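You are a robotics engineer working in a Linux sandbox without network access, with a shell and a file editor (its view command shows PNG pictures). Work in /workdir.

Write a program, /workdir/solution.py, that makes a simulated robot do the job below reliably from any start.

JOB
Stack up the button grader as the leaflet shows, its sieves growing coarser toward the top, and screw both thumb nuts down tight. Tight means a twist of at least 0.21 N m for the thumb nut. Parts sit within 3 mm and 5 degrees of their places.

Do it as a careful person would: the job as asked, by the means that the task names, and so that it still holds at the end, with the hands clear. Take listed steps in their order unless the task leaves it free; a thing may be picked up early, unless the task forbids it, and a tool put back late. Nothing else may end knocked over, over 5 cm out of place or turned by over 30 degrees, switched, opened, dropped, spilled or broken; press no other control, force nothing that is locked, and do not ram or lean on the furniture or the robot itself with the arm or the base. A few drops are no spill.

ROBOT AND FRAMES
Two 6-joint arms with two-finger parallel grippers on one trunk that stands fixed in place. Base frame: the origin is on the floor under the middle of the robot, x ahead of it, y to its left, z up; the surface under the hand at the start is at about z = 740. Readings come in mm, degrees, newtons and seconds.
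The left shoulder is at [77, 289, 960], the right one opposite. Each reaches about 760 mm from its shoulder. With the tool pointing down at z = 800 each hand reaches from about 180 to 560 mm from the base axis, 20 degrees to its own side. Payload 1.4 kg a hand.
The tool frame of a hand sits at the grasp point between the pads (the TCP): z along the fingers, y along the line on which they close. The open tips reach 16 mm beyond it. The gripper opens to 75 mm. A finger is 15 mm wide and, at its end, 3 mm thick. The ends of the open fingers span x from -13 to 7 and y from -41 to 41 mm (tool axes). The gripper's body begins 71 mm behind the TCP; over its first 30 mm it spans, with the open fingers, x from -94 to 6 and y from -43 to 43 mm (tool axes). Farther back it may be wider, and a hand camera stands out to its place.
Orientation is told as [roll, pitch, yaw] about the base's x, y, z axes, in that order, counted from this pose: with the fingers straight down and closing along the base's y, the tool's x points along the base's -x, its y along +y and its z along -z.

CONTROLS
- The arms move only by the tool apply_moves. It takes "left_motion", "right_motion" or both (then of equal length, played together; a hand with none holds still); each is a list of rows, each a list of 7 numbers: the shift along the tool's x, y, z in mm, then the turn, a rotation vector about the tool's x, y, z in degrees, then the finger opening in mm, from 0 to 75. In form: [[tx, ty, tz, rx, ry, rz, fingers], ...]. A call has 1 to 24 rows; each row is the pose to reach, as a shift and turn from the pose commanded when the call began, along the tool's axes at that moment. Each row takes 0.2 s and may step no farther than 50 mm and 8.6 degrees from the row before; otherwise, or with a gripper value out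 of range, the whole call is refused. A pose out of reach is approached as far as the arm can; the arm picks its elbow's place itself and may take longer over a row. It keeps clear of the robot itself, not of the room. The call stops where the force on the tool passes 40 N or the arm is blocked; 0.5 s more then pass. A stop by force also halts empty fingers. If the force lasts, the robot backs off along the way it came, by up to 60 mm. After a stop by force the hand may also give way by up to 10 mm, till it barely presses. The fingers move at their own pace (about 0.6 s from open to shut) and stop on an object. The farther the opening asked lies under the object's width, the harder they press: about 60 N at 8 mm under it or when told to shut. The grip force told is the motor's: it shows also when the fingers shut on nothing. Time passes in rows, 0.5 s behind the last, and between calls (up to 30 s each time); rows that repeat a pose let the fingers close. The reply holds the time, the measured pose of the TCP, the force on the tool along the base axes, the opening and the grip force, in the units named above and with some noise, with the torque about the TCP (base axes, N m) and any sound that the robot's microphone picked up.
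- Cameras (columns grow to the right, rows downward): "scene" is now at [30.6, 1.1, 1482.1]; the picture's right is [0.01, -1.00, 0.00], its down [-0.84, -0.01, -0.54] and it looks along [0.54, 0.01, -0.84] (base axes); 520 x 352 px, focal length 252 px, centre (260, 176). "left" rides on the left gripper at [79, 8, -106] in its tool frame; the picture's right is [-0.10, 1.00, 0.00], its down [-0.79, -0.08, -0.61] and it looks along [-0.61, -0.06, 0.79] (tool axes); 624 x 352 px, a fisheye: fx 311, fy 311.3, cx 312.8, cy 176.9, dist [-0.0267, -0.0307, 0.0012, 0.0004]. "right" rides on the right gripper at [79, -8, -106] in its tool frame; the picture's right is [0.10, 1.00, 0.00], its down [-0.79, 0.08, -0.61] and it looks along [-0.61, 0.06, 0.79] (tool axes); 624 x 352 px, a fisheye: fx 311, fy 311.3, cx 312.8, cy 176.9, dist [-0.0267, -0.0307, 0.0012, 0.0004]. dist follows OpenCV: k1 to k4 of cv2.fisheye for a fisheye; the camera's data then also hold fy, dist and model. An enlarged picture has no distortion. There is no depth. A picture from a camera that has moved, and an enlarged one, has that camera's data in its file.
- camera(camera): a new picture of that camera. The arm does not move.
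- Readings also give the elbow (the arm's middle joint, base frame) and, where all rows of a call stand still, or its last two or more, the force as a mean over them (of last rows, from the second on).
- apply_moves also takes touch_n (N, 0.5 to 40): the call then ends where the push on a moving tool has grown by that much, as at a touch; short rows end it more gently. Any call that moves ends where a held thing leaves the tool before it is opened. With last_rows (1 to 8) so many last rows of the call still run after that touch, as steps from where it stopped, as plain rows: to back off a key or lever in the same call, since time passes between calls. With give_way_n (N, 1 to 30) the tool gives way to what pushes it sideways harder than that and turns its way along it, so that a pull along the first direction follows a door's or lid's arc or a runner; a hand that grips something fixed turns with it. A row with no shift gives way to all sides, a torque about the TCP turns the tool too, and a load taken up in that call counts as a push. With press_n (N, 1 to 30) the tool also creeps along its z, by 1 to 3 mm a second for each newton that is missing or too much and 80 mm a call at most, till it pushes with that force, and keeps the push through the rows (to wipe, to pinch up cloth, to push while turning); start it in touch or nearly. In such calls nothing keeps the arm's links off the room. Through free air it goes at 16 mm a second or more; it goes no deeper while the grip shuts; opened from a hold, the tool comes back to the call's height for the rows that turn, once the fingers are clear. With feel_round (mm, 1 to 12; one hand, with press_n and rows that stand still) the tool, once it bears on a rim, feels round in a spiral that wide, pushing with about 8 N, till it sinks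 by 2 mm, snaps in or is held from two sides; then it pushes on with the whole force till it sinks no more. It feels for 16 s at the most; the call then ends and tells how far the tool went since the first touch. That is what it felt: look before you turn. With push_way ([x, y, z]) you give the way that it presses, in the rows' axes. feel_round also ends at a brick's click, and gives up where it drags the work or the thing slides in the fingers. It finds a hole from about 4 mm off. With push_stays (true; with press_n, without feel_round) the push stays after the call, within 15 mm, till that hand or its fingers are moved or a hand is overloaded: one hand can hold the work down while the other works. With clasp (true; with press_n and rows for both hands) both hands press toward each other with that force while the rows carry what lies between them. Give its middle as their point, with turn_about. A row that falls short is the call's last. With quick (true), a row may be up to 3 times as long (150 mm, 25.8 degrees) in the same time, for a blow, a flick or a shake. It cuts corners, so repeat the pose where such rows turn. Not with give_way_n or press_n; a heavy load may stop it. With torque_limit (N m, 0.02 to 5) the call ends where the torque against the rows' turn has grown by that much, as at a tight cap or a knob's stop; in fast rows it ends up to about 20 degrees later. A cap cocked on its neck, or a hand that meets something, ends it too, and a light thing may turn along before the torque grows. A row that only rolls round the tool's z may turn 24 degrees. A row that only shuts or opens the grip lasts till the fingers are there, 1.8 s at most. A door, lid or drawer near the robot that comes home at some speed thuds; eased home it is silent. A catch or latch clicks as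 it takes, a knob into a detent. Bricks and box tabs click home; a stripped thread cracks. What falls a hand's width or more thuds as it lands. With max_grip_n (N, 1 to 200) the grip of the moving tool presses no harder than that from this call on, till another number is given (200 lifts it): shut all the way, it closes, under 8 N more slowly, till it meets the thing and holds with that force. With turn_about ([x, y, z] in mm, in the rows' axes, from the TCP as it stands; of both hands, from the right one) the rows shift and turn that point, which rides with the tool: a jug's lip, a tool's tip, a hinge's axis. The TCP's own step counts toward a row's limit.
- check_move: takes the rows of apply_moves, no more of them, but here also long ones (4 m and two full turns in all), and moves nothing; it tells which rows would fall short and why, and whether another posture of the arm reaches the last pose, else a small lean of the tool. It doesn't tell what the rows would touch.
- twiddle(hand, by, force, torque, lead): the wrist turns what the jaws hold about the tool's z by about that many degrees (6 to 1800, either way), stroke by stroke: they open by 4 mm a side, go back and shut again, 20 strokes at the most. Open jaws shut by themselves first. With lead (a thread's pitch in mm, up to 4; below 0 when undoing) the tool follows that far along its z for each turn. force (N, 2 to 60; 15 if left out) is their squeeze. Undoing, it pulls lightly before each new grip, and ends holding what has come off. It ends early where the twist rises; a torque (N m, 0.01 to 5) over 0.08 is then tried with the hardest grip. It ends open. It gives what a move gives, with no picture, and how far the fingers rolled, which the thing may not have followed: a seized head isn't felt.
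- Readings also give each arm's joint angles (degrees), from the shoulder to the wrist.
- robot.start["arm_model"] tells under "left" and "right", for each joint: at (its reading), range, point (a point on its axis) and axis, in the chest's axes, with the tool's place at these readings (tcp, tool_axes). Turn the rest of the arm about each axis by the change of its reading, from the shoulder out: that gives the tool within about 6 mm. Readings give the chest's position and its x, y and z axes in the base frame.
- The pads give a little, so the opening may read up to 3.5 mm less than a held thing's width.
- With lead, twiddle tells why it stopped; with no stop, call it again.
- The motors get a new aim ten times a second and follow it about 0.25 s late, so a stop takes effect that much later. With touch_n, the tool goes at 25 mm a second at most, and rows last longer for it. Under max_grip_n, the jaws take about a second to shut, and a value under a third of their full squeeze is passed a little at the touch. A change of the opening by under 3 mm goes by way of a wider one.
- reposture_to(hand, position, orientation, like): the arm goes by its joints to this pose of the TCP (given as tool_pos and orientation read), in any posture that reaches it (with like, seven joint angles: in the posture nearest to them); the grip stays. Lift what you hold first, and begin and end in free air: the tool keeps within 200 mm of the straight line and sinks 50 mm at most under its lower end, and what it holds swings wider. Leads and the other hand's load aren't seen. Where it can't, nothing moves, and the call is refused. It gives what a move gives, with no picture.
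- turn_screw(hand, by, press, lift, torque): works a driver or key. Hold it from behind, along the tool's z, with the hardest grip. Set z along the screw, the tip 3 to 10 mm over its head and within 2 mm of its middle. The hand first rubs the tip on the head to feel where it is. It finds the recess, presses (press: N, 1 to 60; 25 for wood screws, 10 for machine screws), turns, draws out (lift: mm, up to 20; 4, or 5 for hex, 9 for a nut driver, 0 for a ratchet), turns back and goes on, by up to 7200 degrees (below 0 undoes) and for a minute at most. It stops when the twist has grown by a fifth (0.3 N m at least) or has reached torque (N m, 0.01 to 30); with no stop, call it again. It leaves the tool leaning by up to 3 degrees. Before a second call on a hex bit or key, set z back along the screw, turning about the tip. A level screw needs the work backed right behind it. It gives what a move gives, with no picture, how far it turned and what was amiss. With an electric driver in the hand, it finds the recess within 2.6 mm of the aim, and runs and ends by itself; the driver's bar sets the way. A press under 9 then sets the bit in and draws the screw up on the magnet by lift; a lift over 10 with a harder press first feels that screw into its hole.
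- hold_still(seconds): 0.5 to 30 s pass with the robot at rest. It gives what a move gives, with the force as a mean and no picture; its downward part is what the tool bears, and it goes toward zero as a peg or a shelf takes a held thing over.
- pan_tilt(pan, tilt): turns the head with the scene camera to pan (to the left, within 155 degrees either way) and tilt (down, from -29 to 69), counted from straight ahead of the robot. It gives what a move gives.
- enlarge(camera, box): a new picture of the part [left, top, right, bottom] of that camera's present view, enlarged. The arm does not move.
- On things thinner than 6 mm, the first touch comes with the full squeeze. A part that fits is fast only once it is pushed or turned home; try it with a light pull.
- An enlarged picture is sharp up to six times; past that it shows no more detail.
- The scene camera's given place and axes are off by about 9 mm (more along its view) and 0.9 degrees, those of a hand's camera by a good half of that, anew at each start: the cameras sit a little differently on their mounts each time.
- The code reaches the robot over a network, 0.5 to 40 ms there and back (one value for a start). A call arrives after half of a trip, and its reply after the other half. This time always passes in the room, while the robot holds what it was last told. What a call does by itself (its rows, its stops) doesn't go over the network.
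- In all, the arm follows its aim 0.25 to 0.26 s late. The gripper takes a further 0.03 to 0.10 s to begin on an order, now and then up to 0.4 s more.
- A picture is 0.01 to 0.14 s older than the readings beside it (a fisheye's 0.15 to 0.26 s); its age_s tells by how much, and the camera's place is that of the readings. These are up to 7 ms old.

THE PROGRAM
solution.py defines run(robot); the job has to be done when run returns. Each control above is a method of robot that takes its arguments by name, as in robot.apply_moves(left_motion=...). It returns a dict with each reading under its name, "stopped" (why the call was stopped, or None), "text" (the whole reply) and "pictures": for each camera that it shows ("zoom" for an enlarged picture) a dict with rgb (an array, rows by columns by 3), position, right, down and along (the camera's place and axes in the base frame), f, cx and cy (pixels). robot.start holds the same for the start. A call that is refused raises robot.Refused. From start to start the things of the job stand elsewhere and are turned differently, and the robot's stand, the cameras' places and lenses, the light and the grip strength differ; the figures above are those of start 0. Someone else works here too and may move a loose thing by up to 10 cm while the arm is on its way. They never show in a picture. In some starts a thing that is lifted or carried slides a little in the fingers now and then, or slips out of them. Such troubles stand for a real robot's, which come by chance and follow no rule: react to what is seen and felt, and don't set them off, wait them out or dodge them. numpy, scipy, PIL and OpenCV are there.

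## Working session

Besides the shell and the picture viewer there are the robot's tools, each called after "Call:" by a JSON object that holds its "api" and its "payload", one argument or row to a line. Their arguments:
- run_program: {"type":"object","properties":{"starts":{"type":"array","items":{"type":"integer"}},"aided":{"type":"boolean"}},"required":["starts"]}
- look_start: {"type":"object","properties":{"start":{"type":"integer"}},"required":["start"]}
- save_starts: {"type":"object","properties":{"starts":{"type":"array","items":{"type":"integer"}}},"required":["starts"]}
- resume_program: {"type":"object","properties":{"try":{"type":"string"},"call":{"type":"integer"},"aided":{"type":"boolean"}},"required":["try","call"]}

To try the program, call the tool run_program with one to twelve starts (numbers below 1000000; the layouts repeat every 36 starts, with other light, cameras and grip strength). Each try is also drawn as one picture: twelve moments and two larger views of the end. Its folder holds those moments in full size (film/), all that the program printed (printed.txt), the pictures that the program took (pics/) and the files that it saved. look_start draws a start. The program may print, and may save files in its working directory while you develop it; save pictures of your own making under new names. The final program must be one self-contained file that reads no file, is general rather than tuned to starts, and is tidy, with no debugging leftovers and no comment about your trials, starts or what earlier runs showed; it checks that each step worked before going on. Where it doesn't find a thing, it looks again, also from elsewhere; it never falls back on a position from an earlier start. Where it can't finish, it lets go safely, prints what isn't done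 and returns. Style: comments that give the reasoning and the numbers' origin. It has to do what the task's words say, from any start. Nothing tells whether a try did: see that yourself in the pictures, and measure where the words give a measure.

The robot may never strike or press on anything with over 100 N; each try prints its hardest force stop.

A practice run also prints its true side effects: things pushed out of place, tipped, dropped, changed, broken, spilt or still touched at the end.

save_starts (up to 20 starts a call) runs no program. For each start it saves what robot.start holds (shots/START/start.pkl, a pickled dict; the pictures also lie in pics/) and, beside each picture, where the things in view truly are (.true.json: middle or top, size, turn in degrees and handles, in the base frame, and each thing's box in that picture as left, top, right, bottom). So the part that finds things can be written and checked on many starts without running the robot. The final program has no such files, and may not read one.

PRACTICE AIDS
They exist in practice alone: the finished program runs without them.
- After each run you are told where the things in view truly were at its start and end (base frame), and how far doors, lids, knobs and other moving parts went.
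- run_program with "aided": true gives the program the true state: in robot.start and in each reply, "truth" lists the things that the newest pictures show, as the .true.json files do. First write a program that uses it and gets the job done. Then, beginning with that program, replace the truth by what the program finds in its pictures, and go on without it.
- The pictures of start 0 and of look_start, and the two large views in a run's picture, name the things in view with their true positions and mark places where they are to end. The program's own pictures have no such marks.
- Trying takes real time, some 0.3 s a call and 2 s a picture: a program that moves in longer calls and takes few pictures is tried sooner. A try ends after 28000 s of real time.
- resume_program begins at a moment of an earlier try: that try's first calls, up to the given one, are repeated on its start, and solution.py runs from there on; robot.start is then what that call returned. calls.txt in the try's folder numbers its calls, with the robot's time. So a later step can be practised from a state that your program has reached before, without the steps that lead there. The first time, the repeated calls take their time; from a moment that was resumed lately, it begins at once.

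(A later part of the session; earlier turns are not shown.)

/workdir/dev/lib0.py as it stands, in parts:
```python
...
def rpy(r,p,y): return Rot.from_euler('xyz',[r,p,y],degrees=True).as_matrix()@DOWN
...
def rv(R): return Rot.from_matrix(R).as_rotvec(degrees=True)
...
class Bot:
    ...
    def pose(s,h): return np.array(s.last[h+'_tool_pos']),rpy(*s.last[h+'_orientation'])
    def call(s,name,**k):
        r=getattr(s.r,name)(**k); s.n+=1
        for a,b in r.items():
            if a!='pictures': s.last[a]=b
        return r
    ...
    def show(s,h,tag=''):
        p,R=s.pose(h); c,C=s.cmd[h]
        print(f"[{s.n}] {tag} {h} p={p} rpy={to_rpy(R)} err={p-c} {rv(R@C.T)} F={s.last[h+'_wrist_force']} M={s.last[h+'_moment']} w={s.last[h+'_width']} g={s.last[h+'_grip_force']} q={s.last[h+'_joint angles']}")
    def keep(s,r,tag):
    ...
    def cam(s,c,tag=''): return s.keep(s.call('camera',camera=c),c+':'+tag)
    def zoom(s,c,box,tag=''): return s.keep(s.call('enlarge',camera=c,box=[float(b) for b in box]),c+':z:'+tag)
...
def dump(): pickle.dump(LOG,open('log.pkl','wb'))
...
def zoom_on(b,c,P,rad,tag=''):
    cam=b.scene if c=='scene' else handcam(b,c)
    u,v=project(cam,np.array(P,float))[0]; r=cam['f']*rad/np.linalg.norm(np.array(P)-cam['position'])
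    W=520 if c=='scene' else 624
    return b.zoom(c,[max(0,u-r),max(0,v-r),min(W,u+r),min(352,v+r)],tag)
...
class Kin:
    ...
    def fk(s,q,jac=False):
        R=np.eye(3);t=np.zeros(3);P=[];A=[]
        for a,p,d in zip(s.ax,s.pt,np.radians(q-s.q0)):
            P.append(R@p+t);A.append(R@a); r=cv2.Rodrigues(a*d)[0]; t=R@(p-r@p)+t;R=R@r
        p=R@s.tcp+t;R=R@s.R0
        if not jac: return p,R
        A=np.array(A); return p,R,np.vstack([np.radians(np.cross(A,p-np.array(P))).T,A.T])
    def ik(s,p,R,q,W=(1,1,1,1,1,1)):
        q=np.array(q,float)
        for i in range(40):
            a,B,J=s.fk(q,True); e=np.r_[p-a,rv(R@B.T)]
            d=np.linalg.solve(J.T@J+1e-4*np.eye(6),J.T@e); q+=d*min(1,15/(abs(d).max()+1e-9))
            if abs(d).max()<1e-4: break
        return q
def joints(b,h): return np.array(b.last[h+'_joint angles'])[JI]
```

View /workdir/pics/a.png

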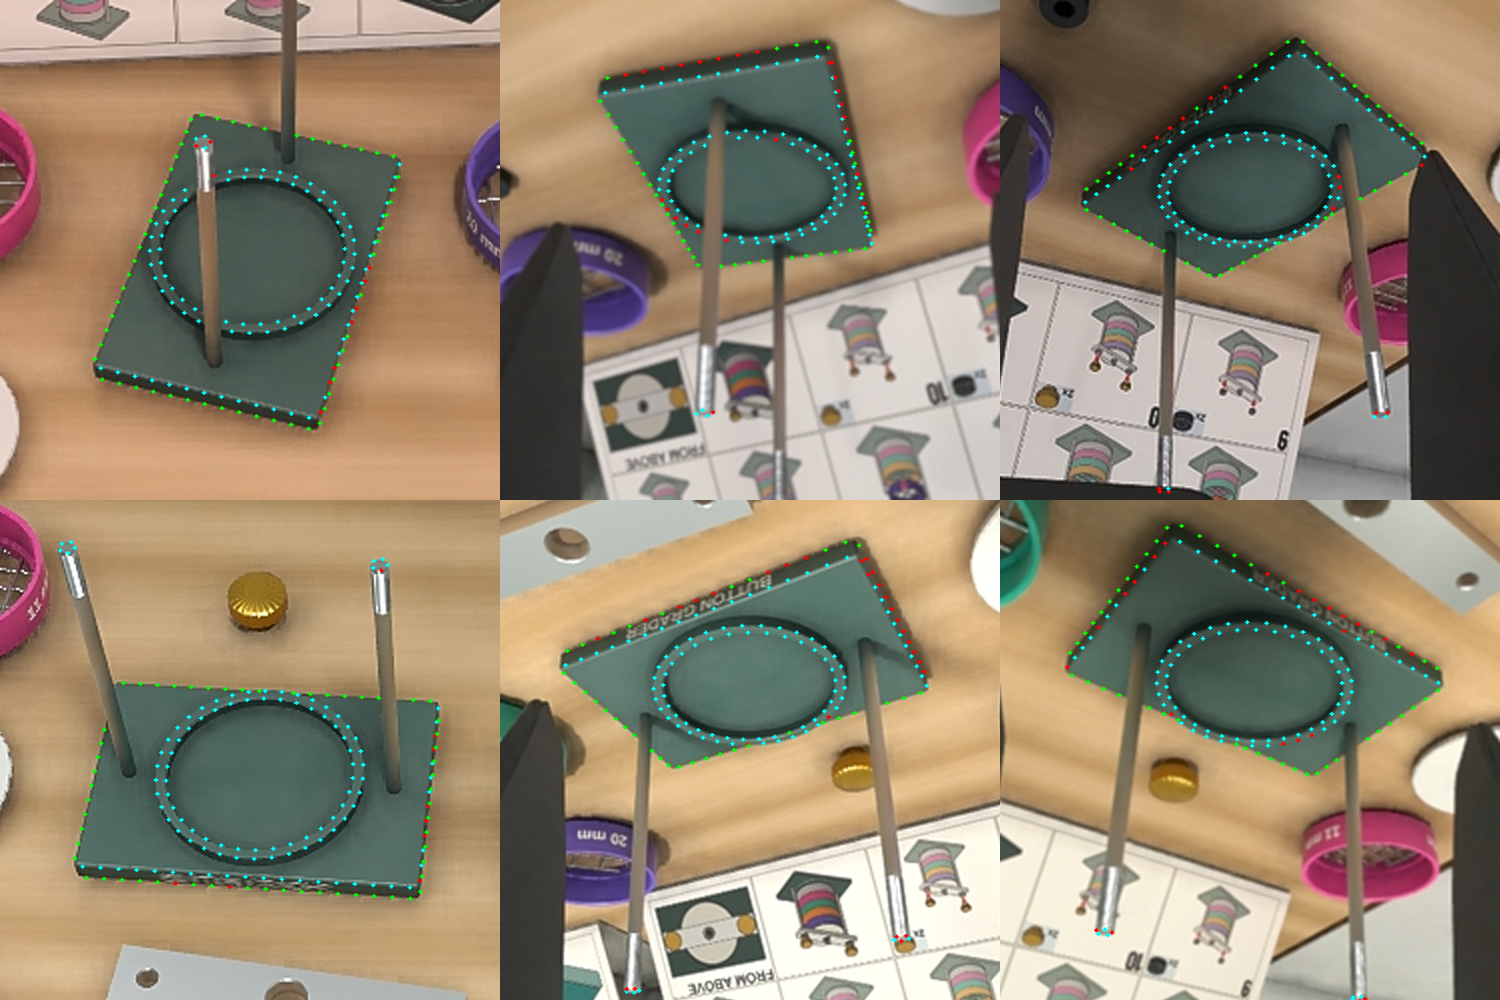

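```bash
cd /workdir/dev
cat >> lib0.py <<'EOF'
def goq(b,h,K,q,w=None,hold=1):
    q0=K.ik(*b.cmd[h],joints(b,h))
    if w is not None: b.w[h]=w
    n=1
    while True:
        ps=[K.fk(q0+(q-q0)*i/n) for i in range(n+1)]
        if all(np.linalg.norm(a[0]-c[0])<35 and np.linalg.norm(rv(a[1].T@c[1]))<7 for a,c in zip(ps,ps[1:])): break
        n+=1
    ps=ps[1:]+[ps[-1]]*hold
    while ps:
        p0,R0=b.cmd[h];part,ps=ps[:24],ps[24:]
        r=b.call('apply_moves',**{h+'_motion':[[float(x) for x in [*(R0.T@(p-p0)),*rv(R0.T@R),b.w[h]]] for p,R in part]})
        b.cmd[h]=part[-1]
    return r
EOF
cat > e5.py <<'EOF'
def run(robot):
    b=Bot(robot); b.scene=robot.start['pictures']['scene']
    out=open('out.txt','w')
    try:
        pickle.dump(robot.start['arm_model'],open('model.pkl','wb'))
        b.call('reposture_to',hand='left',position=[230,470,990],orientation=[0,0,40]);b.call('reposture_to',hand='right',position=[230,-470,990],orientation=[0,0,-40])
        b.cmd={h:b.pose(h) for h in b.cmd}
        b.call('pan_tilt',pan=0,tilt=60); b.scene=b.cam('scene','full')
        zoom_on(b,'scene',[470,0,740],330,'table')
        B=np.array([t for t in b.last['truth'] if t['name']=='grader base'][0]['centre'])
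        rng=np.random.default_rng(1)
        for h,s in (('right',-1),('left',1)):
            K=Kin(robot.start['arm_model'][h]);n=0
            while n<24:
                p=np.array([rng.uniform(280,B[0]-170),B[1]+s*rng.uniform(-50,220),rng.uniform(840,950)])
                R=rpy(rng.uniform(-8,8),rng.uniform(-35,3),-s*rng.uniform(-40,110))
                q=K.ik(p,R,np.array([20,30,90,50,90,0.]))
                if np.linalg.norm(K.fk(q)[0]-p)>.1 or (q<K.rng[:,0]+6).any() or (q>K.rng[:,1]-6).any() or q[2]<35 or q[1]<-5: continue
                n+=1;goq(b,h,K,q);b.show(h);print(h,q,joints(b,h)-q,file=out)
                b.zoom(h,[132,0,492,330],'cal')
            q=K.ik(np.array([B[0]-200,B[1]+s*100,900]),rpy(0,-10,-s*30),q);goq(b,h,K,q)
            for d in (3,1.5,0,-1.5,-3,-1.5,0):
                goq(b,h,K,q+d);b.zoom(h,[132,0,492,330],'lash')
            if h=='right':
                for o in ((0,0,0),(0,0,90),(0,-35,0),(0,-50,100),(45,0,90)):
                    q=K.ik(np.array([330,-120,900.]),rpy(*o),np.array([20,30,90,50,90,0.]));goq(b,h,K,q,w=75 if o[2]!=0 or o[1]==0 else 5);b.show(h,'shape')
                    p,R=b.pose(h);zoom_on(b,'scene',p+R@[-10,0,-70],170,'hand')
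            goq(b,h,K,K.ik(np.array([230,s*470,990.]),rpy(0,0,s*40),np.array([-30,10,90,70,90,0.])))
    finally: dump();out.close()
EOF
cat lib0.py e5.py > ../solution.py; sed -i 's/^    def show(s,h,tag=..):/    def show(s,h,tag=""):/; s/        print(f"\[{s.n}\]/        print(file=open("show.txt","a"),end="\\n",*[f"[{s.n}]/; s/q={s.last\[h+._joint angles.\]}")/q={s.last[h+'"'"'_joint angles'"'"']}"])/' lib0.py; grep -n "show.txt" lib0.py | cut -c1-100; cat lib0.py e5.py > ../solution.py; python3 -m py_compile ../solution.py
```

```text
44:        print(file=open("show.txt","a"),end="\n",*[f"[{s.n}] {tag} {h} p={p} rpy={to_rpy(R)} err=
```

Call:
{"api": "run_program", "payload": {
  "starts": [0,15],
  "aided": true
}}

```text
start 0: the program ran to its end; ended at 170 s after 143 calls; force stops 0; side effects: none; picture: runs/007_start0/film.png
truly, at the start (base frame, mm): grader base middle [540.0, -43.0, 828.0], turned -92.0 degrees; catch pan middle [386.0, -253.0, 755.0], turned -108.0 degrees; pink sieve middle [660.0, 201.0, 755.0], turned -167.0 degrees; teal sieve middle [519.0, -233.0, 755.0], turned -93.0 degrees; orange sieve middle [380.0, 188.0, 755.0], turned -74.0 degrees; purple sieve middle [663.0, -231.0, 755.0], turned -104.0 degrees; grader lid middle [517.0, 128.0, 757.0], turned -101.0 degrees; clamp bar middle [435.0, -36.0, 746.0], turned -92.0 degrees; collar middle [346.0, -19.0, 745.0], turned -69.0 degrees; collar middle [386.0, 47.0, 745.0], turned -117.0 degrees; thumb nut middle [330.0, 65.0, 750.0], turned -8.0 degrees; thumb nut middle [360.0, -97.0, 750.0], turned 29.0 degrees; teal box left front ear middle [404.0, -371.0, 741.0], turned to -0.0 degrees (shut 90.0, open 0.0); teal box left side middle [493.0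, -371.0, 741.0], turned to 0.0 degrees (shut 90.0, open 0.0); blue t-shirt middle [449.0, 410.0, 762.0], its own corners (two of the hem, then the upper outer ends) [[423.0, 426.0, 741.0], [466.0, 378.0, 776.0], [463.0, 330.0, 773.0], [413.0, 511.0, 746.0]], the middle of its top edge [552.0, 348.0, 744.0], 25% lying open; teal box inner wall middle [355.0, -500.0, 741.0], turned to -0.0 degrees (shut 90.0, open 0.0)
truly, at the end (base frame, mm): grader base middle [540.0, -43.0, 828.0], turned -92.0 degrees; catch pan middle [386.0, -253.0, 755.0], turned -108.0 degrees; pink sieve middle [660.0, 201.0, 755.0], turned -167.0 degrees; teal sieve middle [519.0, -233.0, 755.0], turned -93.0 degrees; orange sieve middle [380.0, 188.0, 755.0], turned -74.0 degrees; purple sieve middle [663.0, -231.0, 755.0], turned -104.0 degrees; grader lid middle [517.0, 128.0, 757.0], turned -101.0 degrees; clamp bar middle [435.0, -36.0, 746.0], turned -92.0 degrees; collar middle [346.0, -19.0, 745.0], turned -69.0 degrees; collar middle [386.0, 47.0, 745.0], turned -117.0 degrees; thumb nut middle [330.0, 65.0, 750.0], turned -8.0 degrees; thumb nut middle [360.0, -97.0, 750.0], turned 29.0 degrees; teal box inner wall middle [355.0, -500.0, 741.0], turned to -0.0 degrees (shut 90.0, open 0.0); teal box wall top middle [381.0, -500.0, 741.0], turned to -0.0 degrees (shut 90.0, open 0.0); teal box front wall middle [406.0, -500.0, 741.0], turned to -0.0 degrees (shut 90.0, open 0.0); teal box left front ear middle [404.0, -371.0, 741.0], turned to -0.0 degrees (shut 90.0, open 0.0)
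truly, parts that move: teal box left front ear turns from 90 (shut) to 0 (open) degrees: -0 at the start, -0 to -0 on the way, -0 at the end; teal box left side turns from 90 (shut) to 0 (open) degrees: 0 at the start, 0 to 0 on the way, 0 at the end; teal box inner wall turns from 90 (shut) to 0 (open) degrees: -0 at the start, -0 to -0 on the way, -0 at the end; teal box wall top turns from 90 (shut) to 0 (open) degrees: -0 at the start, -0 to -0 on the way, -0 at the end; teal box front wall turns from 90 (shut) to 0 (open) degrees: -0 at the start, -0 to -0 on the way, -0 at the end; teal box left back ear turns from 90 (shut) to 0 (open) degrees: 0 at the start, 0 to 0 on the way, 0 at the end

start 15: the program ran to its end; ended at 173 s after 143 calls; force stops 0; side effects: none; picture: runs/007_start15/film.png
truly, at the start (base frame, mm): grader base middle [589.0, 57.0, 828.0], turned 54.0 degrees; catch pan middle [372.0, -141.0, 755.0], turned -162.0 degrees; pink sieve middle [659.0, 256.0, 755.0], turned -70.0 degrees; teal sieve middle [528.0, -116.0, 755.0], turned -94.0 degrees; orange sieve middle [381.0, 262.0, 755.0], turned -95.0 degrees; purple sieve middle [662.0, -172.0, 755.0], turned -69.0 degrees; grader lid middle [528.0, 254.0, 757.0], turned -90.0 degrees; clamp bar middle [445.0, 75.0, 746.0], turned -90.0 degrees; collar middle [332.0, 20.0, 745.0], turned -75.0 degrees; collar middle [392.0, 113.0, 745.0], turned 142.0 degrees; thumb nut middle [344.0, 171.0, 750.0], turned 137.0 degrees; thumb nut middle [385.0, -6.0, 750.0], turned 138.0 degrees; teal box left front ear middle [404.0, -271.0, 741.0], turned to -0.0 degrees (shut 90.0, open 0.0); teal box left side middle [493.0, -271.0, 741.0], turned to 0.0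 degrees (shut 90.0, open 0.0); teal box inner wall middle [355.0, -400.0, 741.0], turned to -0.0 degrees (shut 90.0, open 0.0); blue t-shirt middle [449.0, 510.0, 762.0], its own corners (two of the hem, then the upper outer ends) [[423.0, 526.0, 741.0], [466.0, 478.0, 776.0], [463.0, 430.0, 773.0], [413.0, 611.0, 746.0]], the middle of its top edge [552.0, 448.0, 744.0], 25% lying open
truly, at the end (base frame, mm): grader base middle [589.0, 57.0, 828.0], turned 54.0 degrees; catch pan middle [372.0, -141.0, 755.0], turned -162.0 degrees; pink sieve middle [659.0, 256.0, 755.0], turned -70.0 degrees; teal sieve middle [528.0, -116.0, 755.0], turned -94.0 degrees; orange sieve middle [381.0, 262.0, 755.0], turned -95.0 degrees; purple sieve middle [662.0, -172.0, 755.0], turned -69.0 degrees; grader lid middle [528.0, 254.0, 757.0], turned -90.0 degrees; clamp bar middle [445.0, 75.0, 746.0], turned -90.0 degrees; collar middle [332.0, 20.0, 745.0], turned -75.0 degrees; collar middle [392.0, 113.0, 745.0], turned 142.0 degrees; thumb nut middle [344.0, 171.0, 750.0], turned 137.0 degrees; thumb nut middle [385.0, -6.0, 750.0], turned 138.0 degrees; teal box inner wall middle [355.0, -400.0, 741.0], turned to -0.0 degrees (shut 90.0, open 0.0); teal box wall top middle [381.0, -400.0, 741.0], turned to -0.0 degrees (shut 90.0, open 0.0); teal box front wall middle [406.0, -400.0, 741.0], turned to -0.0 degrees (shut 90.0, open 0.0); teal box right front ear middle [404.0, -529.0, 741.0], turned to -0.0 degrees (shut 90.0, open 0.0)
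truly, parts that move: teal box left front ear turns from 90 (shut) to 0 (open) degrees: -0 at the start, -0 to -0 on the way, -0 at the end; teal box left side turns from 90 (shut) to 0 (open) degrees: 0 at the start, 0 to 0 on the way, 0 at the end; teal box inner wall turns from 90 (shut) to 0 (open) degrees: -0 at the start, -0 to -0 on the way, -0 at the end; teal box wall top turns from 90 (shut) to 0 (open) degrees: -0 at the start, -0 to -0 on the way, -0 at the end; teal box right front ear turns from 90 (shut) to 0 (open) degrees: -0 at the start, -0 to -0 on the way, -0 at the end; teal box left back ear turns from 90 (shut) to 0 (open) degrees: 0 at the start, 0 to 0 on the way, 0 at the end; teal box front wall turns from 90 (shut) to 0 (open) degrees: -0 at the start, -0 to -0 on the way, -0 at the end
```

```bash
cd /workdir; ls; ls dev runs; cat dev/lib0.py
```

```text
__pycache__
dev
dist.py
pics
runs
shots
solution.py
start0
dev:
col0.py
e1.py
e2.py
e3.py
e4.py
e5.py
fit0.py
fit1.py
geo.py
geo2.py
geo3.py
kin0.py
lib0.py
mont.py
shapes1.py

runs:
002_start0
003_start0
004_start0
005_start0
006_start3
006_start6
006_start9
007_start0
007_start15
import math, pickle, os
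import numpy as np
import cv2
from scipy.spatial.transform import Rotation as Rot
np.set_printoptions(precision=2,suppress=True,linewidth=160)
DOWN=np.diag([-1.,1.,-1.])
def rpy(r,p,y): return Rot.from_euler('xyz',[r,p,y],degrees=True).as_matrix()@DOWN
def to_rpy(R): return Rot.from_matrix(R@DOWN).as_euler('xyz',degrees=True)
def rv(R): return Rot.from_matrix(R).as_rotvec(degrees=True)
def rm(v): return Rot.from_rotvec(v,degrees=True).as_matrix()
LOG=[]
class Bot:
    def __init__(s,robot):
        s.r=robot; s.last=dict(robot.start); s.n=0
        s.cmd={h:s.pose(h) for h in('left','right')}
        s.w={h:s.last[h+'_width'] for h in('left','right')}
        s.w={h:min(75,v) for h,v in s.w.items()}
    def pose(s,h): return np.array(s.last[h+'_tool_pos']),rpy(*s.last[h+'_orientation'])
    def call(s,name,**k):
        r=getattr(s.r,name)(**k); s.n+=1
        for a,b in r.items():
            if a!='pictures': s.last[a]=b
        return r
    def rows(s,h,p,R,w,step=30,astep=6):
        p0,R0=s.cmd[h]
        d=R0.T@(np.array(p)-p0); a=rv(R0.T@R)
        n=max(1,int(math.ceil(max(np.linalg.norm(d)/step,np.linalg.norm(a)/astep))))
        return [list(d*(i+1)/n)+list(a*(i+1)/n)+[w] for i in range(n)]
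    def go(s,h,p=None,R=None,w=None,step=30,astep=6,hold=0,**k):
        if p is None: p=s.cmd[h][0]
        if R is None: R=s.cmd[h][1]
        if w is not None: s.w[h]=w
        while True:
            rows=s.rows(h,p,R,s.w[h],step,astep)
            done=len(rows)+hold<=24
            rows=(rows+[rows[-1]]*hold) if done else rows[:min(24,len(rows)-1)]
            r=s.call('apply_moves',**{h+'_motion':[[float(x) for x in a] for a in rows]},**k)
            p0,R0=s.cmd[h]; s.cmd[h]=(p0+R0@np.array(rows[-1][:3]),R0@rm(rows[-1][3:6]))
            if r['stopped']:
                print('STOP',r['stopped']); s.cmd[h]=s.pose(h); return r
            if done: return r
    def show(s,h,tag=""):
        p,R=s.pose(h); c,C=s.cmd[h]
        print(file=open("show.txt","a"),end="\n",*[f"[{s.n}] {tag} {h} p={p} rpy={to_rpy(R)} err={p-c} {rv(R@C.T)} F={s.last[h+'_wrist_force']} M={s.last[h+'_moment']} w={s.last[h+'_width']} g={s.last[h+'_grip_force']} q={s.last[h+'_joint angles']}"])
    def keep(s,r,tag):
        k=list(r['pictures'])[0]; pic=dict(r['pictures'][k]); 
        LOG.append(dict(tag=tag,n=s.n,pic=pic,truth=r.get('truth'),read={a:b for a,b in s.last.items() if a not in('pictures','text','truth','arm_model')}))
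        return pic
    def cam(s,c,tag=''): return s.keep(s.call('camera',camera=c),c+':'+tag)
    def zoom(s,c,box,tag=''): return s.keep(s.call('enlarge',camera=c,box=[float(b) for b in box]),c+':z:'+tag)
    def zoomat(s,c,u,v,k,tag=''):
        W=520 if c=='scene' else 624; H=352
        return s.zoom(c,[u-W/k/2,v-H/k/2,u+W/k/2,v+H/k/2],tag)
def project(pic,P):
    X=(np.atleast_2d(P)-pic['position'])@np.array([pic['right'],pic['down'],pic['along']]).T
    if pic.get('model')=='fisheye':
        r=np.hypot(X[:,0],X[:,1])+1e-9; th=np.arctan2(r,X[:,2]); k=pic['dist']
        td=th*(1+k[0]*th**2+k[1]*th**4+k[2]*th**6+k[3]*th**8)
        return np.c_[pic['cx']+pic['f']*td*X[:,0]/r,pic['cy']+pic['fy']*td*X[:,1]/r]
    return np.c_[pic['cx']+pic['f']*X[:,0]/X[:,2],pic['cy']+pic.get('fy',pic['f'])*X[:,1]/X[:,2]]
def dump(): pickle.dump(LOG,open('log.pkl','wb'))
def truth(robot,name):
    return [t for t in robot.start['truth'] if t['name']==name]
FISH=dict(f=311.,fy=311.3,cx=312.8,cy=176.9,dist=[-0.0267,-0.0307,0.0012,0.0004],model='fisheye')
def handcam(b,h):
    p,R=b.pose(h); s=1 if h=='left' else -1
    d=dict(FISH); d['position']=p+R@np.array([79,8*s,-106.]); d['right']=R@np.array([-.1*s,.995,0]); d['down']=R@np.array([-.79,-.08*s,-.61]); d['along']=R@np.array([-.61,-.06*s,.79])
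    return d
def zoom_on(b,c,P,rad,tag=''):
    cam=b.scene if c=='scene' else handcam(b,c)
    u,v=project(cam,np.array(P,float))[0]; r=cam['f']*rad/np.linalg.norm(np.array(P)-cam['position'])
    W=520 if c=='scene' else 624
    return b.zoom(c,[max(0,u-r),max(0,v-r),min(W,u+r),min(352,v+r)],tag)
def view_from(b,h,P,dist,o,up=15):
    # camera looks at P, which sits `up` degrees above the picture's middle
    R=rpy(*o); a=math.radians(37.6-up); s=1 if h=='left' else -1
    ray=R@np.array([-math.sin(a),-.04*s,math.cos(a)])
    p=np.array(P)-dist*ray-R@np.array([79,8*s,-106.])
    return p,R
JI=[0,1,3,4,5,6]
class Kin:
    def __init__(s,m):
        s.ax=np.array(m['axis'])[JI]; s.ax/=np.linalg.norm(s.ax,axis=1)[:,None]; s.pt=np.array(m['point'])[JI]+[0,0,960]; s.q0=np.array(m['at'])[JI]
        s.rng=np.array(m['range'])[JI]; s.tcp=np.array(m['tcp'])+[0,0,960]; u,_,vt=np.linalg.svd(np.array(m['tool_axes']).T); s.R0=u@vt
    def fk(s,q,jac=False):
        R=np.eye(3);t=np.zeros(3);P=[];A=[]
        for a,p,d in zip(s.ax,s.pt,np.radians(q-s.q0)):
            P.append(R@p+t);A.append(R@a); r=cv2.Rodrigues(a*d)[0]; t=R@(p-r@p)+t;R=R@r
        p=R@s.tcp+t;R=R@s.R0
        if not jac: return p,R
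        A=np.array(A); return p,R,np.vstack([np.radians(np.cross(A,p-np.array(P))).T,A.T])
    def ik(s,p,R,q,W=(1,1,1,1,1,1)):
        q=np.array(q,float)
        for i in range(40):
            a,B,J=s.fk(q,True); e=np.r_[p-a,rv(R@B.T)]
            d=np.linalg.solve(J.T@J+1e-4*np.eye(6),J.T@e); q+=d*min(1,15/(abs(d).max()+1e-9))
            if abs(d).max()<1e-4: break
        return q
def joints(b,h): return np.array(b.last[h+'_joint angles'])[JI]
def goq(b,h,K,q,w=None,hold=1):
    q0=K.ik(*b.cmd[h],joints(b,h))
    if w is not None: b.w[h]=w
    n=1
    while True:
        ps=[K.fk(q0+(q-q0)*i/n) for i in range(n+1)]
        if all(np.linalg.norm(a[0]-c[0])<35 and np.linalg.norm(rv(a[1].T@c[1]))<7 for a,c in zip(ps,ps[1:])): break
        n+=1
    ps=ps[1:]+[ps[-1]]*hold
    while ps:
        p0,R0=b.cmd[h];part,ps=ps[:24],ps[24:]
        r=b.call('apply_moves',**{h+'_motion':[[float(x) for x in [*(R0.T@(p-p0)),*rv(R0.T@R),b.w[h]]] for p,R in part]})
        b.cmd[h]=part[-1]
    return r
```

```bash
cd /workdir; cat dev/fit1.py; cat dev/shapes1.py; cat dev/e5.py; cat dev/mont.py
```

```text
import math, pickle
import numpy as np, cv2
from scipy.spatial.transform import Rotation as Rot
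np.set_printoptions(precision=2,suppress=True,linewidth=170)
def pose(p=(0,0,0),R=None):
    T=np.eye(4); T[:3,3]=p
    if R is not None: T[:3,:3]=R
    return T
def rm(v): return cv2.Rodrigues(np.radians(np.asarray(v,float)))[0]
def rv(R): return Rot.from_matrix(R[:3,:3]).as_rotvec(degrees=True)
def inv(T): return pose(-T[:3,:3].T@T[:3,3],T[:3,:3].T)
def carry(T,P): return P@T[:3,:3].T+T[:3,3]
def nudge(x): return pose(x[:3],rm(x[3:6]))
COL=dict(pink=((.35,.5,.1),(.95,.85,-.8),.25),purple=((0,.65,0),(.03,1,-.8),.2),teal=((-.55,.12,-.1),(-1.3,.05,-.8),.17),
 orange=((.12,-.38,.2),(.45,-.9,-.6),.18),brass=((0,-.5,.3),(.1,-.8,-.7),.2),grey=((-.2,.25,.6),(-.2,.25,-.5),.12),white=((-.18,.23,.7),(-.17,.22,0),.11),
 dark=((-.08,.13,-1.),(-.15,.22,-1.8),.14),green=((-.38,.19,-.2),(-.26,.09,-.95),.14))
class View:
    def __init__(s,pic):
        s.rgb=pic['rgb']; s.img=cv2.GaussianBlur(pic['rgb'].astype(np.float32),(0,0),.8)
        s.f=pic['f']; s.c=np.array([pic['cx']-.5,pic['cy']-.5])
        u,_,vt=np.linalg.svd(np.array([pic['right'],pic['down'],pic['along']]).T)
        s.T=pose(pic['position'],u@vt)
        l=np.log(s.img+12);F=np.stack([l[...,0]-l[...,1],l[...,2]-l[...,1],l.mean(-1)],-1);P=F[::4,::4].reshape(-1,3);w=np.array([.2,-.28,4.9])
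        for r in (.14,.1,.07):
            m=(np.linalg.norm(P[:,:2]-w[:2],axis=1)<r)&(P[:,2]>4.2)
            if m.mean()>.05: w=np.median(P[m],0)
        s.F=(F-w).astype(np.float32);s.M={};s.wood=w
    def member(s,c):
        if c not in s.M:
            a,b,tau=COL[c];k=np.float32([1,1,.35]);a=np.float32(a)*k;d=np.float32(b)*k-a;F=s.F*k-a
            t=np.clip(F@d/(d@d),0,1);s.M[c]=np.clip(1.5-np.linalg.norm(F-t[...,None]*d,axis=2)/tau,0,1).astype(np.float32)
        return s.M[c]
    def pix(s,X): return s.c+s.f*X[...,:2]/X[...,2:]
def hits(solids,P,d,lo,hi,e):
    d=np.where(abs(d)<1e-9,1e-9,d); out=np.zeros(len(P),bool)
    for sol in solids:
        if len(sol)==5:
            x,ri,ro,z0,z1=sol
            a=(z0+e-P[:,2])/d[:,2];b=(z1-e-P[:,2])/d[:,2]
            t0=np.maximum(np.minimum(a,b),lo);t1=np.minimum(np.maximum(a,b),hi)
            q=P[:,:2]-[x,0];v=d[:,:2]
            tm=np.clip(-(q*v).sum(1)/(v*v).sum(1),t0,t1)
            r=lambda t:np.linalg.norm(q+t[:,None]*v,axis=1)
            out|=(t0<=t1)&(r(tm)<ro-e)&(np.maximum(r(t0),r(t1))>ri+e)
        else:
            a=(np.array(sol[0])+e-P)/d;b=(np.array(sol[1])-e-P)/d
            out|=np.maximum(np.minimum(a,b).max(1),lo)<=np.minimum(np.maximum(a,b).min(1),hi)
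    return out
class Shape:
    def __init__(s,col,skin,solids,rings=(),walls=(),lines=()): s.col=col;s.skin=skin;s.rings=rings;s.walls=walls;s.lines=lines;s.solids=solids
    def samples(s,eye,step,counts=None):
        P=[];D=[];N=[]
        for x,r,z in s.rings:
            n=counts[len(N)] if counts else int(2*np.pi*r/step)+3;N.append(n);a=np.linspace(0,2*np.pi,n,endpoint=False)
            P.append(np.c_[x+r*np.cos(a),r*np.sin(a),z+0*a]);D.append(np.c_[-np.sin(a),np.cos(a),0*a])
        lines=list(s.lines)
        for x,r,z0,z1 in s.walls:
            d=math.hypot(eye[0]-x,eye[1]); b=math.atan2(eye[1],eye[0]-x); c=math.acos(min(1,r/d))
            for e in (b-c,b+c): lines.append(([x+r*math.cos(e),r*math.sin(e),z0],[x+r*math.cos(e),r*math.sin(e),z1]))
        for p,q in lines:
            p=np.array(p,float);q=np.array(q,float);m=counts[len(N)] if counts else int(np.linalg.norm(q-p)/step)+1;N.append(m);t=(np.arange(m)[:,None]+.5)/m
            P.append(p+t*(q-p));D.append(np.tile((q-p)/np.linalg.norm(q-p),(m,1)))
        return np.vstack(P),np.vstack(D),N
def trace(v,shape,T,gap=9):
    eye=inv(T)[:3,3];step=gap*np.linalg.norm(eye)/v.f;P,D,N=shape.samples(eye,step)
    side=np.cross(D,eye-P);side/=np.linalg.norm(side,axis=1)[:,None]
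    uv=v.pix(carry(T,P));tg=v.pix(carry(T,P+.01*D))-uv
    tg/=np.linalg.norm(tg,axis=1)[:,None]+1e-12; nrm=np.c_[-tg[:,1],tg[:,0]]
    nrm*=np.sign(((v.pix(carry(T,P+.01*side))-uv)*nrm).sum(1))[:,None]
    sg=hits(shape.skin,P-.3*side,eye-P,-9,9,0)*1.-hits(shape.skin,P+.3*side,eye-P,-9,9,0)
    nrm*=np.where(sg<0,-1,1)[:,None]
    H,W=v.img.shape[:2]
    ok=~hits(shape.solids,P,eye-P,0,1,.25)&(uv>3).all(1)&(uv[:,0]<W-4)&(uv[:,1]<H-4)
    return dict(P=P,N=N,uv=uv,nrm=nrm,ok=ok,sil=sg!=0)
def measure(v,shape,T,reach):
    m=trace(v,shape,T);uv=m['uv'];nrm=m['nrm']
    t=np.arange(-reach-3,reach+3.01,.5,dtype=np.float32)
    xy=(uv[:,None,:]+t[None,:,None]*nrm[:,None,:]).astype(np.float32)
    c=cv2.remap(v.img,xy[...,0],xy[...,1],cv2.INTER_CUBIC,borderMode=cv2.BORDER_REPLICATE)
    mm=cv2.remap(v.member(shape.col),xy[...,0],xy[...,1],cv2.INTER_LINEAR,borderMode=cv2.BORDER_REPLICATE)
    g=np.linalg.norm(c[:,7:-3]-c[:,3:-7],axis=2)/2;t=t[6:-6];G=g[:,1:-1]
    stp=np.clip(mm[:,1:-11]-mm[:,11:-1],0,1)
    pk=(G>=g[:,:-2])&(G>g[:,2:])&(G>1.5)
    st=pk*G/(G+5)*np.where(m['sil'][:,None],stp+(.15 if reach<=3 else 0),.4 if reach<=3 else 0)
    sc=st*np.exp(-.5*(t/(reach*.7))**2)
    j=sc.argmax(1);i=np.arange(len(j));a,b,c=g[i,j],g[i,j+1],g[i,j+2]
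    off=t[j]+.25*(a-c)/np.minimum(a-2*b+c,-1e-6)
    found=m['ok']&(sc.max(1)>.01)
    m.update(found=found,off=np.where(found,off,0),w=found*st[i,j]);return m
def fit(layout,x0,sigma,reaches=(24,16,10,6,4,3,2,2),shp=False):
    x0=np.array(x0,float);x=x0.copy();sigma=np.array(sigma,float)
    for reach in reaches:
        M=[measure(v,s,T,reach) for v,s,T in layout(x)]
        def pts(x): return np.vstack([v.pix(carry(T,s.samples(inv(T)[:3,3],0,m['N'])[0] if shp else m['P'])) for (v,s,T),m in zip(layout(x),M)])
        nrm=np.vstack([m['nrm'] for m in M]);off=np.concatenate([m['off'] for m in M]);w=np.concatenate([m['w'] for m in M])
        u0=pts(x);J=[]
        for i in range(len(x)):
            y=x.copy();y[i]+=1e-3;J.append(((pts(y)-u0)*nrm).sum(1)*1e3)
        J=np.array(J).T;d=np.zeros(len(x))
        for k in (2,1,.6,.4,.3):
            r=off-J@d;W=w/(1+(r/max(.6,k*reach*.6))**2)**2/max(.5,reach*.15)**2
            A=J.T@(J*W[:,None])+np.diag(sigma**-2.)
            d=np.linalg.solve(A,J.T@(W*off)+(x0-x)/sigma**2)
        x+=d
    M=[measure(v,s,T,2) for v,s,T in layout(x)]
    return x,np.sqrt(np.diag(np.linalg.inv(A))),M
def coarse(v,shape,T,reach,scales=(1,)):
    k=4;mem=cv2.resize(v.member(shape.col),None,fx=1/k,fy=1/k,interpolation=cv2.INTER_AREA)
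    m=trace(v,shape,T);ok=m['sil'];uv=m['uv'][ok];nr=m['nrm'][ok];best=(-1e9,);c=v.pix(T[:3,3]);R=int(reach/k);pad=600
    mem=cv2.copyMakeBorder(mem,pad,pad,pad,pad,cv2.BORDER_REPLICATE)
    for sc in scales:
        S=0
        for sg in (1,-1):
            for x,y in np.clip(np.round((c+(uv-c)*sc-sg*7*nr+.5)/k-.5).astype(int)+pad,R,np.array(mem.shape[::-1])-R-1): S=S+sg*mem[y-R:y+R+1,x-R:x+R+1]
        j=np.unravel_index(S.argmax(),S.shape)
        if S.max()>best[0]: best=(S.max(),(j[1]-R)*k,(j[0]-R)*k,sc)
    z=T[2,3]/best[3];U=T.copy();U[:3,3]=np.r_[(c+best[1:3]-v.c)/v.f*z,z];return U
def draw(v,ms,k=1):
    im=cv2.resize(v.rgb[...,::-1],None,fx=k,fy=k,interpolation=cv2.INTER_CUBIC)
    for m in ms if isinstance(ms,list) else [ms]:
      for u,o,f,d,sl in zip(m['uv'],m['ok'],m['found'],m['off'],m['sil']):
        if o: cv2.circle(im,(int((u[0]+.5)*k*16-8),int((u[1]+.5)*k*16-8)),24,((0,255,0) if sl else (255,255,0)) if f and abs(d)<1 else (0,0,255),-1,cv2.LINE_AA,4)
    return im
def rect(a,b,z): 
    c=[(a,b,z),(-a,b,z),(-a,-b,z),(a,-b,z)];return [(c[i],c[i-1]) for i in range(4)]
from fit1 import *
def sieve(c): return Shape(c,[(0,0,50,7,31)],[(0,46.5,50,7,30.2),(0,47.5,50,7,31),(0,0,46,0,7)],[(0,50,31),(0,47.5,31),(0,46.5,30),(0,50,7)],[(0,50,7,31)])
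SH={c+' sieve':sieve(c) for c in('pink','teal','orange','purple')}
SH['catch pan']=sieve('grey');SH['catch pan'].skin=[(0,0,50,30.99,31)]
SH['grader lid']=Shape('white',[(0,0,50,7,10)],[(0,0,50,7,10),(0,0,8,0,33)],[(0,50,10),(0,50,7)],[(0,8,10,33)])
SH['collar']=Shape('dark',[(0,0,11,.2,9.8)],[(0,4.5,11,1,9),(0,5.3,11,0,10)],[(0,11,9.8),(0,11,.2),(0,5.3,10)],[(0,11,0,10)])
so=[(0,0,15.6,9.5,19.7),(0,0,9.7,0,9.5)]
SH['thumb nut']=Shape('brass',so,so,[(0,15.6,19.7),(0,15.6,9.5),(0,9.7,0)],[(0,15.6,9.5,19.7),(0,9.7,0,9.5)])
SH['clamp bar']=Shape('grey',[((-83,-16,11.99),(83,16,12))],[((-83,-16,0),(83,16,12))],[(0,10,12),(67,5.4,12),(-67,5.4,12)],[],rect(83,16,12))
def base(p):
    bx=[((-p['a'],-p['b'],p['z0']),(p['a'],p['b'],p['h']))]
    return Shape('green',bx,bx+[(0,p['ri'],p['ro'],p['h'],p['zr'])]+[(x,0,4,0,175) for x in (p['x'],-p['x'])],[(0,p['ro'],p['zr']),(0,p['ri'],p['zr']),(p['x'],3.3,p['top']),(-p['x'],3.3,p['top'])],[(x,p['r'],p['h'],150) for x in (p['x'],-p['x'])],rect(p['a'],p['b'],p['h'])+rect(p['a'],p['b'],p['z0']))
BP=dict(a=85,b=57.5,z0=1,h=12,ro=51,ri=46.5,zr=19,x=67,r=4,top=175)
def coarse_cam(v,items,Tc,reach):
    # one shift of the picture for all things together
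    k=4;R=int(reach/k);pad=400;S=0
    for sh,W in items:
        T=inv(Tc)@W
        if T[2,3]<60: continue
        m=trace(v,sh,T);ok=m['sil']&m['ok'];uv=m['uv'][ok];nr=m['nrm'][ok]
        mem=cv2.copyMakeBorder(cv2.resize(v.member(sh.col),None,fx=1/k,fy=1/k,interpolation=cv2.INTER_AREA),pad,pad,pad,pad,cv2.BORDER_REPLICATE)
        for sg in (1,-1):
            for x,y in np.round((uv-sg*9*nr+.5)/k-.5).astype(int)+pad: S=S+sg*mem[y-R:y+R+1,x-R:x+R+1]
    j=np.unravel_index(S.argmax(),S.shape);d=np.array([j[1]-R,j[0]-R])*k
    return Tc@pose(R=rm(np.degrees([d[1]/v.f,-d[0]/v.f,0])))
def run(robot):
    b=Bot(robot); b.scene=robot.start['pictures']['scene']
    out=open('out.txt','w')
    try:
        pickle.dump(robot.start['arm_model'],open('model.pkl','wb'))
        b.call('reposture_to',hand='left',position=[230,470,990],orientation=[0,0,40]);b.call('reposture_to',hand='right',position=[230,-470,990],orientation=[0,0,-40])
        b.cmd={h:b.pose(h) for h in b.cmd}
        b.call('pan_tilt',pan=0,tilt=60); b.scene=b.cam('scene','full')
        zoom_on(b,'scene',[470,0,740],330,'table')
        B=np.array([t for t in b.last['truth'] if t['name']=='grader base'][0]['centre'])
        rng=np.random.default_rng(1)
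        for h,s in (('right',-1),('left',1)):
            K=Kin(robot.start['arm_model'][h]);n=0
            while n<24:
                p=np.array([rng.uniform(280,B[0]-170),B[1]+s*rng.uniform(-50,220),rng.uniform(840,950)])
                R=rpy(rng.uniform(-8,8),rng.uniform(-35,3),-s*rng.uniform(-40,110))
                q=K.ik(p,R,np.array([20,30,90,50,90,0.]))
                if np.linalg.norm(K.fk(q)[0]-p)>.1 or (q<K.rng[:,0]+6).any() or (q>K.rng[:,1]-6).any() or q[2]<35 or q[1]<-5: continue
                n+=1;goq(b,h,K,q);b.show(h);print(h,q,joints(b,h)-q,file=out)
                b.zoom(h,[132,0,492,330],'cal')
            q=K.ik(np.array([B[0]-200,B[1]+s*100,900]),rpy(0,-10,-s*30),q);goq(b,h,K,q)
            for d in (3,1.5,0,-1.5,-3,-1.5,0):
                goq(b,h,K,q+d);b.zoom(h,[132,0,492,330],'lash')
            if h=='right':
                for o in ((0,0,0),(0,0,90),(0,-35,0),(0,-50,100),(45,0,90)):
                    q=K.ik(np.array([330,-120,900.]),rpy(*o),np.array([20,30,90,50,90,0.]));goq(b,h,K,q,w=75 if o[2]!=0 or o[1]==0 else 5);b.show(h,'shape')
                    p,R=b.pose(h);zoom_on(b,'scene',p+R@[-10,0,-70],170,'hand')
            goq(b,h,K,K.ik(np.array([230,s*470,990.]),rpy(0,0,s*40),np.array([-30,10,90,70,90,0.])))
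    finally: dump();out.close()
import pickle,cv2,numpy as np,sys
def mont(ims,cols,out,size=None,labels=None):
    if size: ims=[cv2.resize(i,None,fx=size/max(i.shape[:2]),fy=size/max(i.shape[:2]),interpolation=cv2.INTER_AREA) for i in ims]
    H=max(i.shape[0] for i in ims);W=max(i.shape[1] for i in ims)
    rows=(len(ims)+cols-1)//cols
    M=np.zeros((rows*H,cols*W,3),np.uint8)
    for k,i in enumerate(ims):
        r,c=divmod(k,cols); M[r*H:r*H+i.shape[0],c*W:c*W+i.shape[1]]=i
        if labels: cv2.putText(M,str(labels[k]),(c*W+4,r*H+16),0,.5,(0,255,255),1)
    cv2.imwrite(out,M)
if __name__=='__main__':
    L=pickle.load(open(sys.argv[1]+'/log.pkl','rb'))
    idx=eval(sys.argv[2]); cols=int(sys.argv[3]); size=int(sys.argv[4]) if len(sys.argv)>4 else None
    mont([L[i]['pic']['rgb'][...,::-1] for i in idx],cols,'/workdir/pics/a.png',size,[f"{i} {L[i]['tag']}" for i in idx])
```

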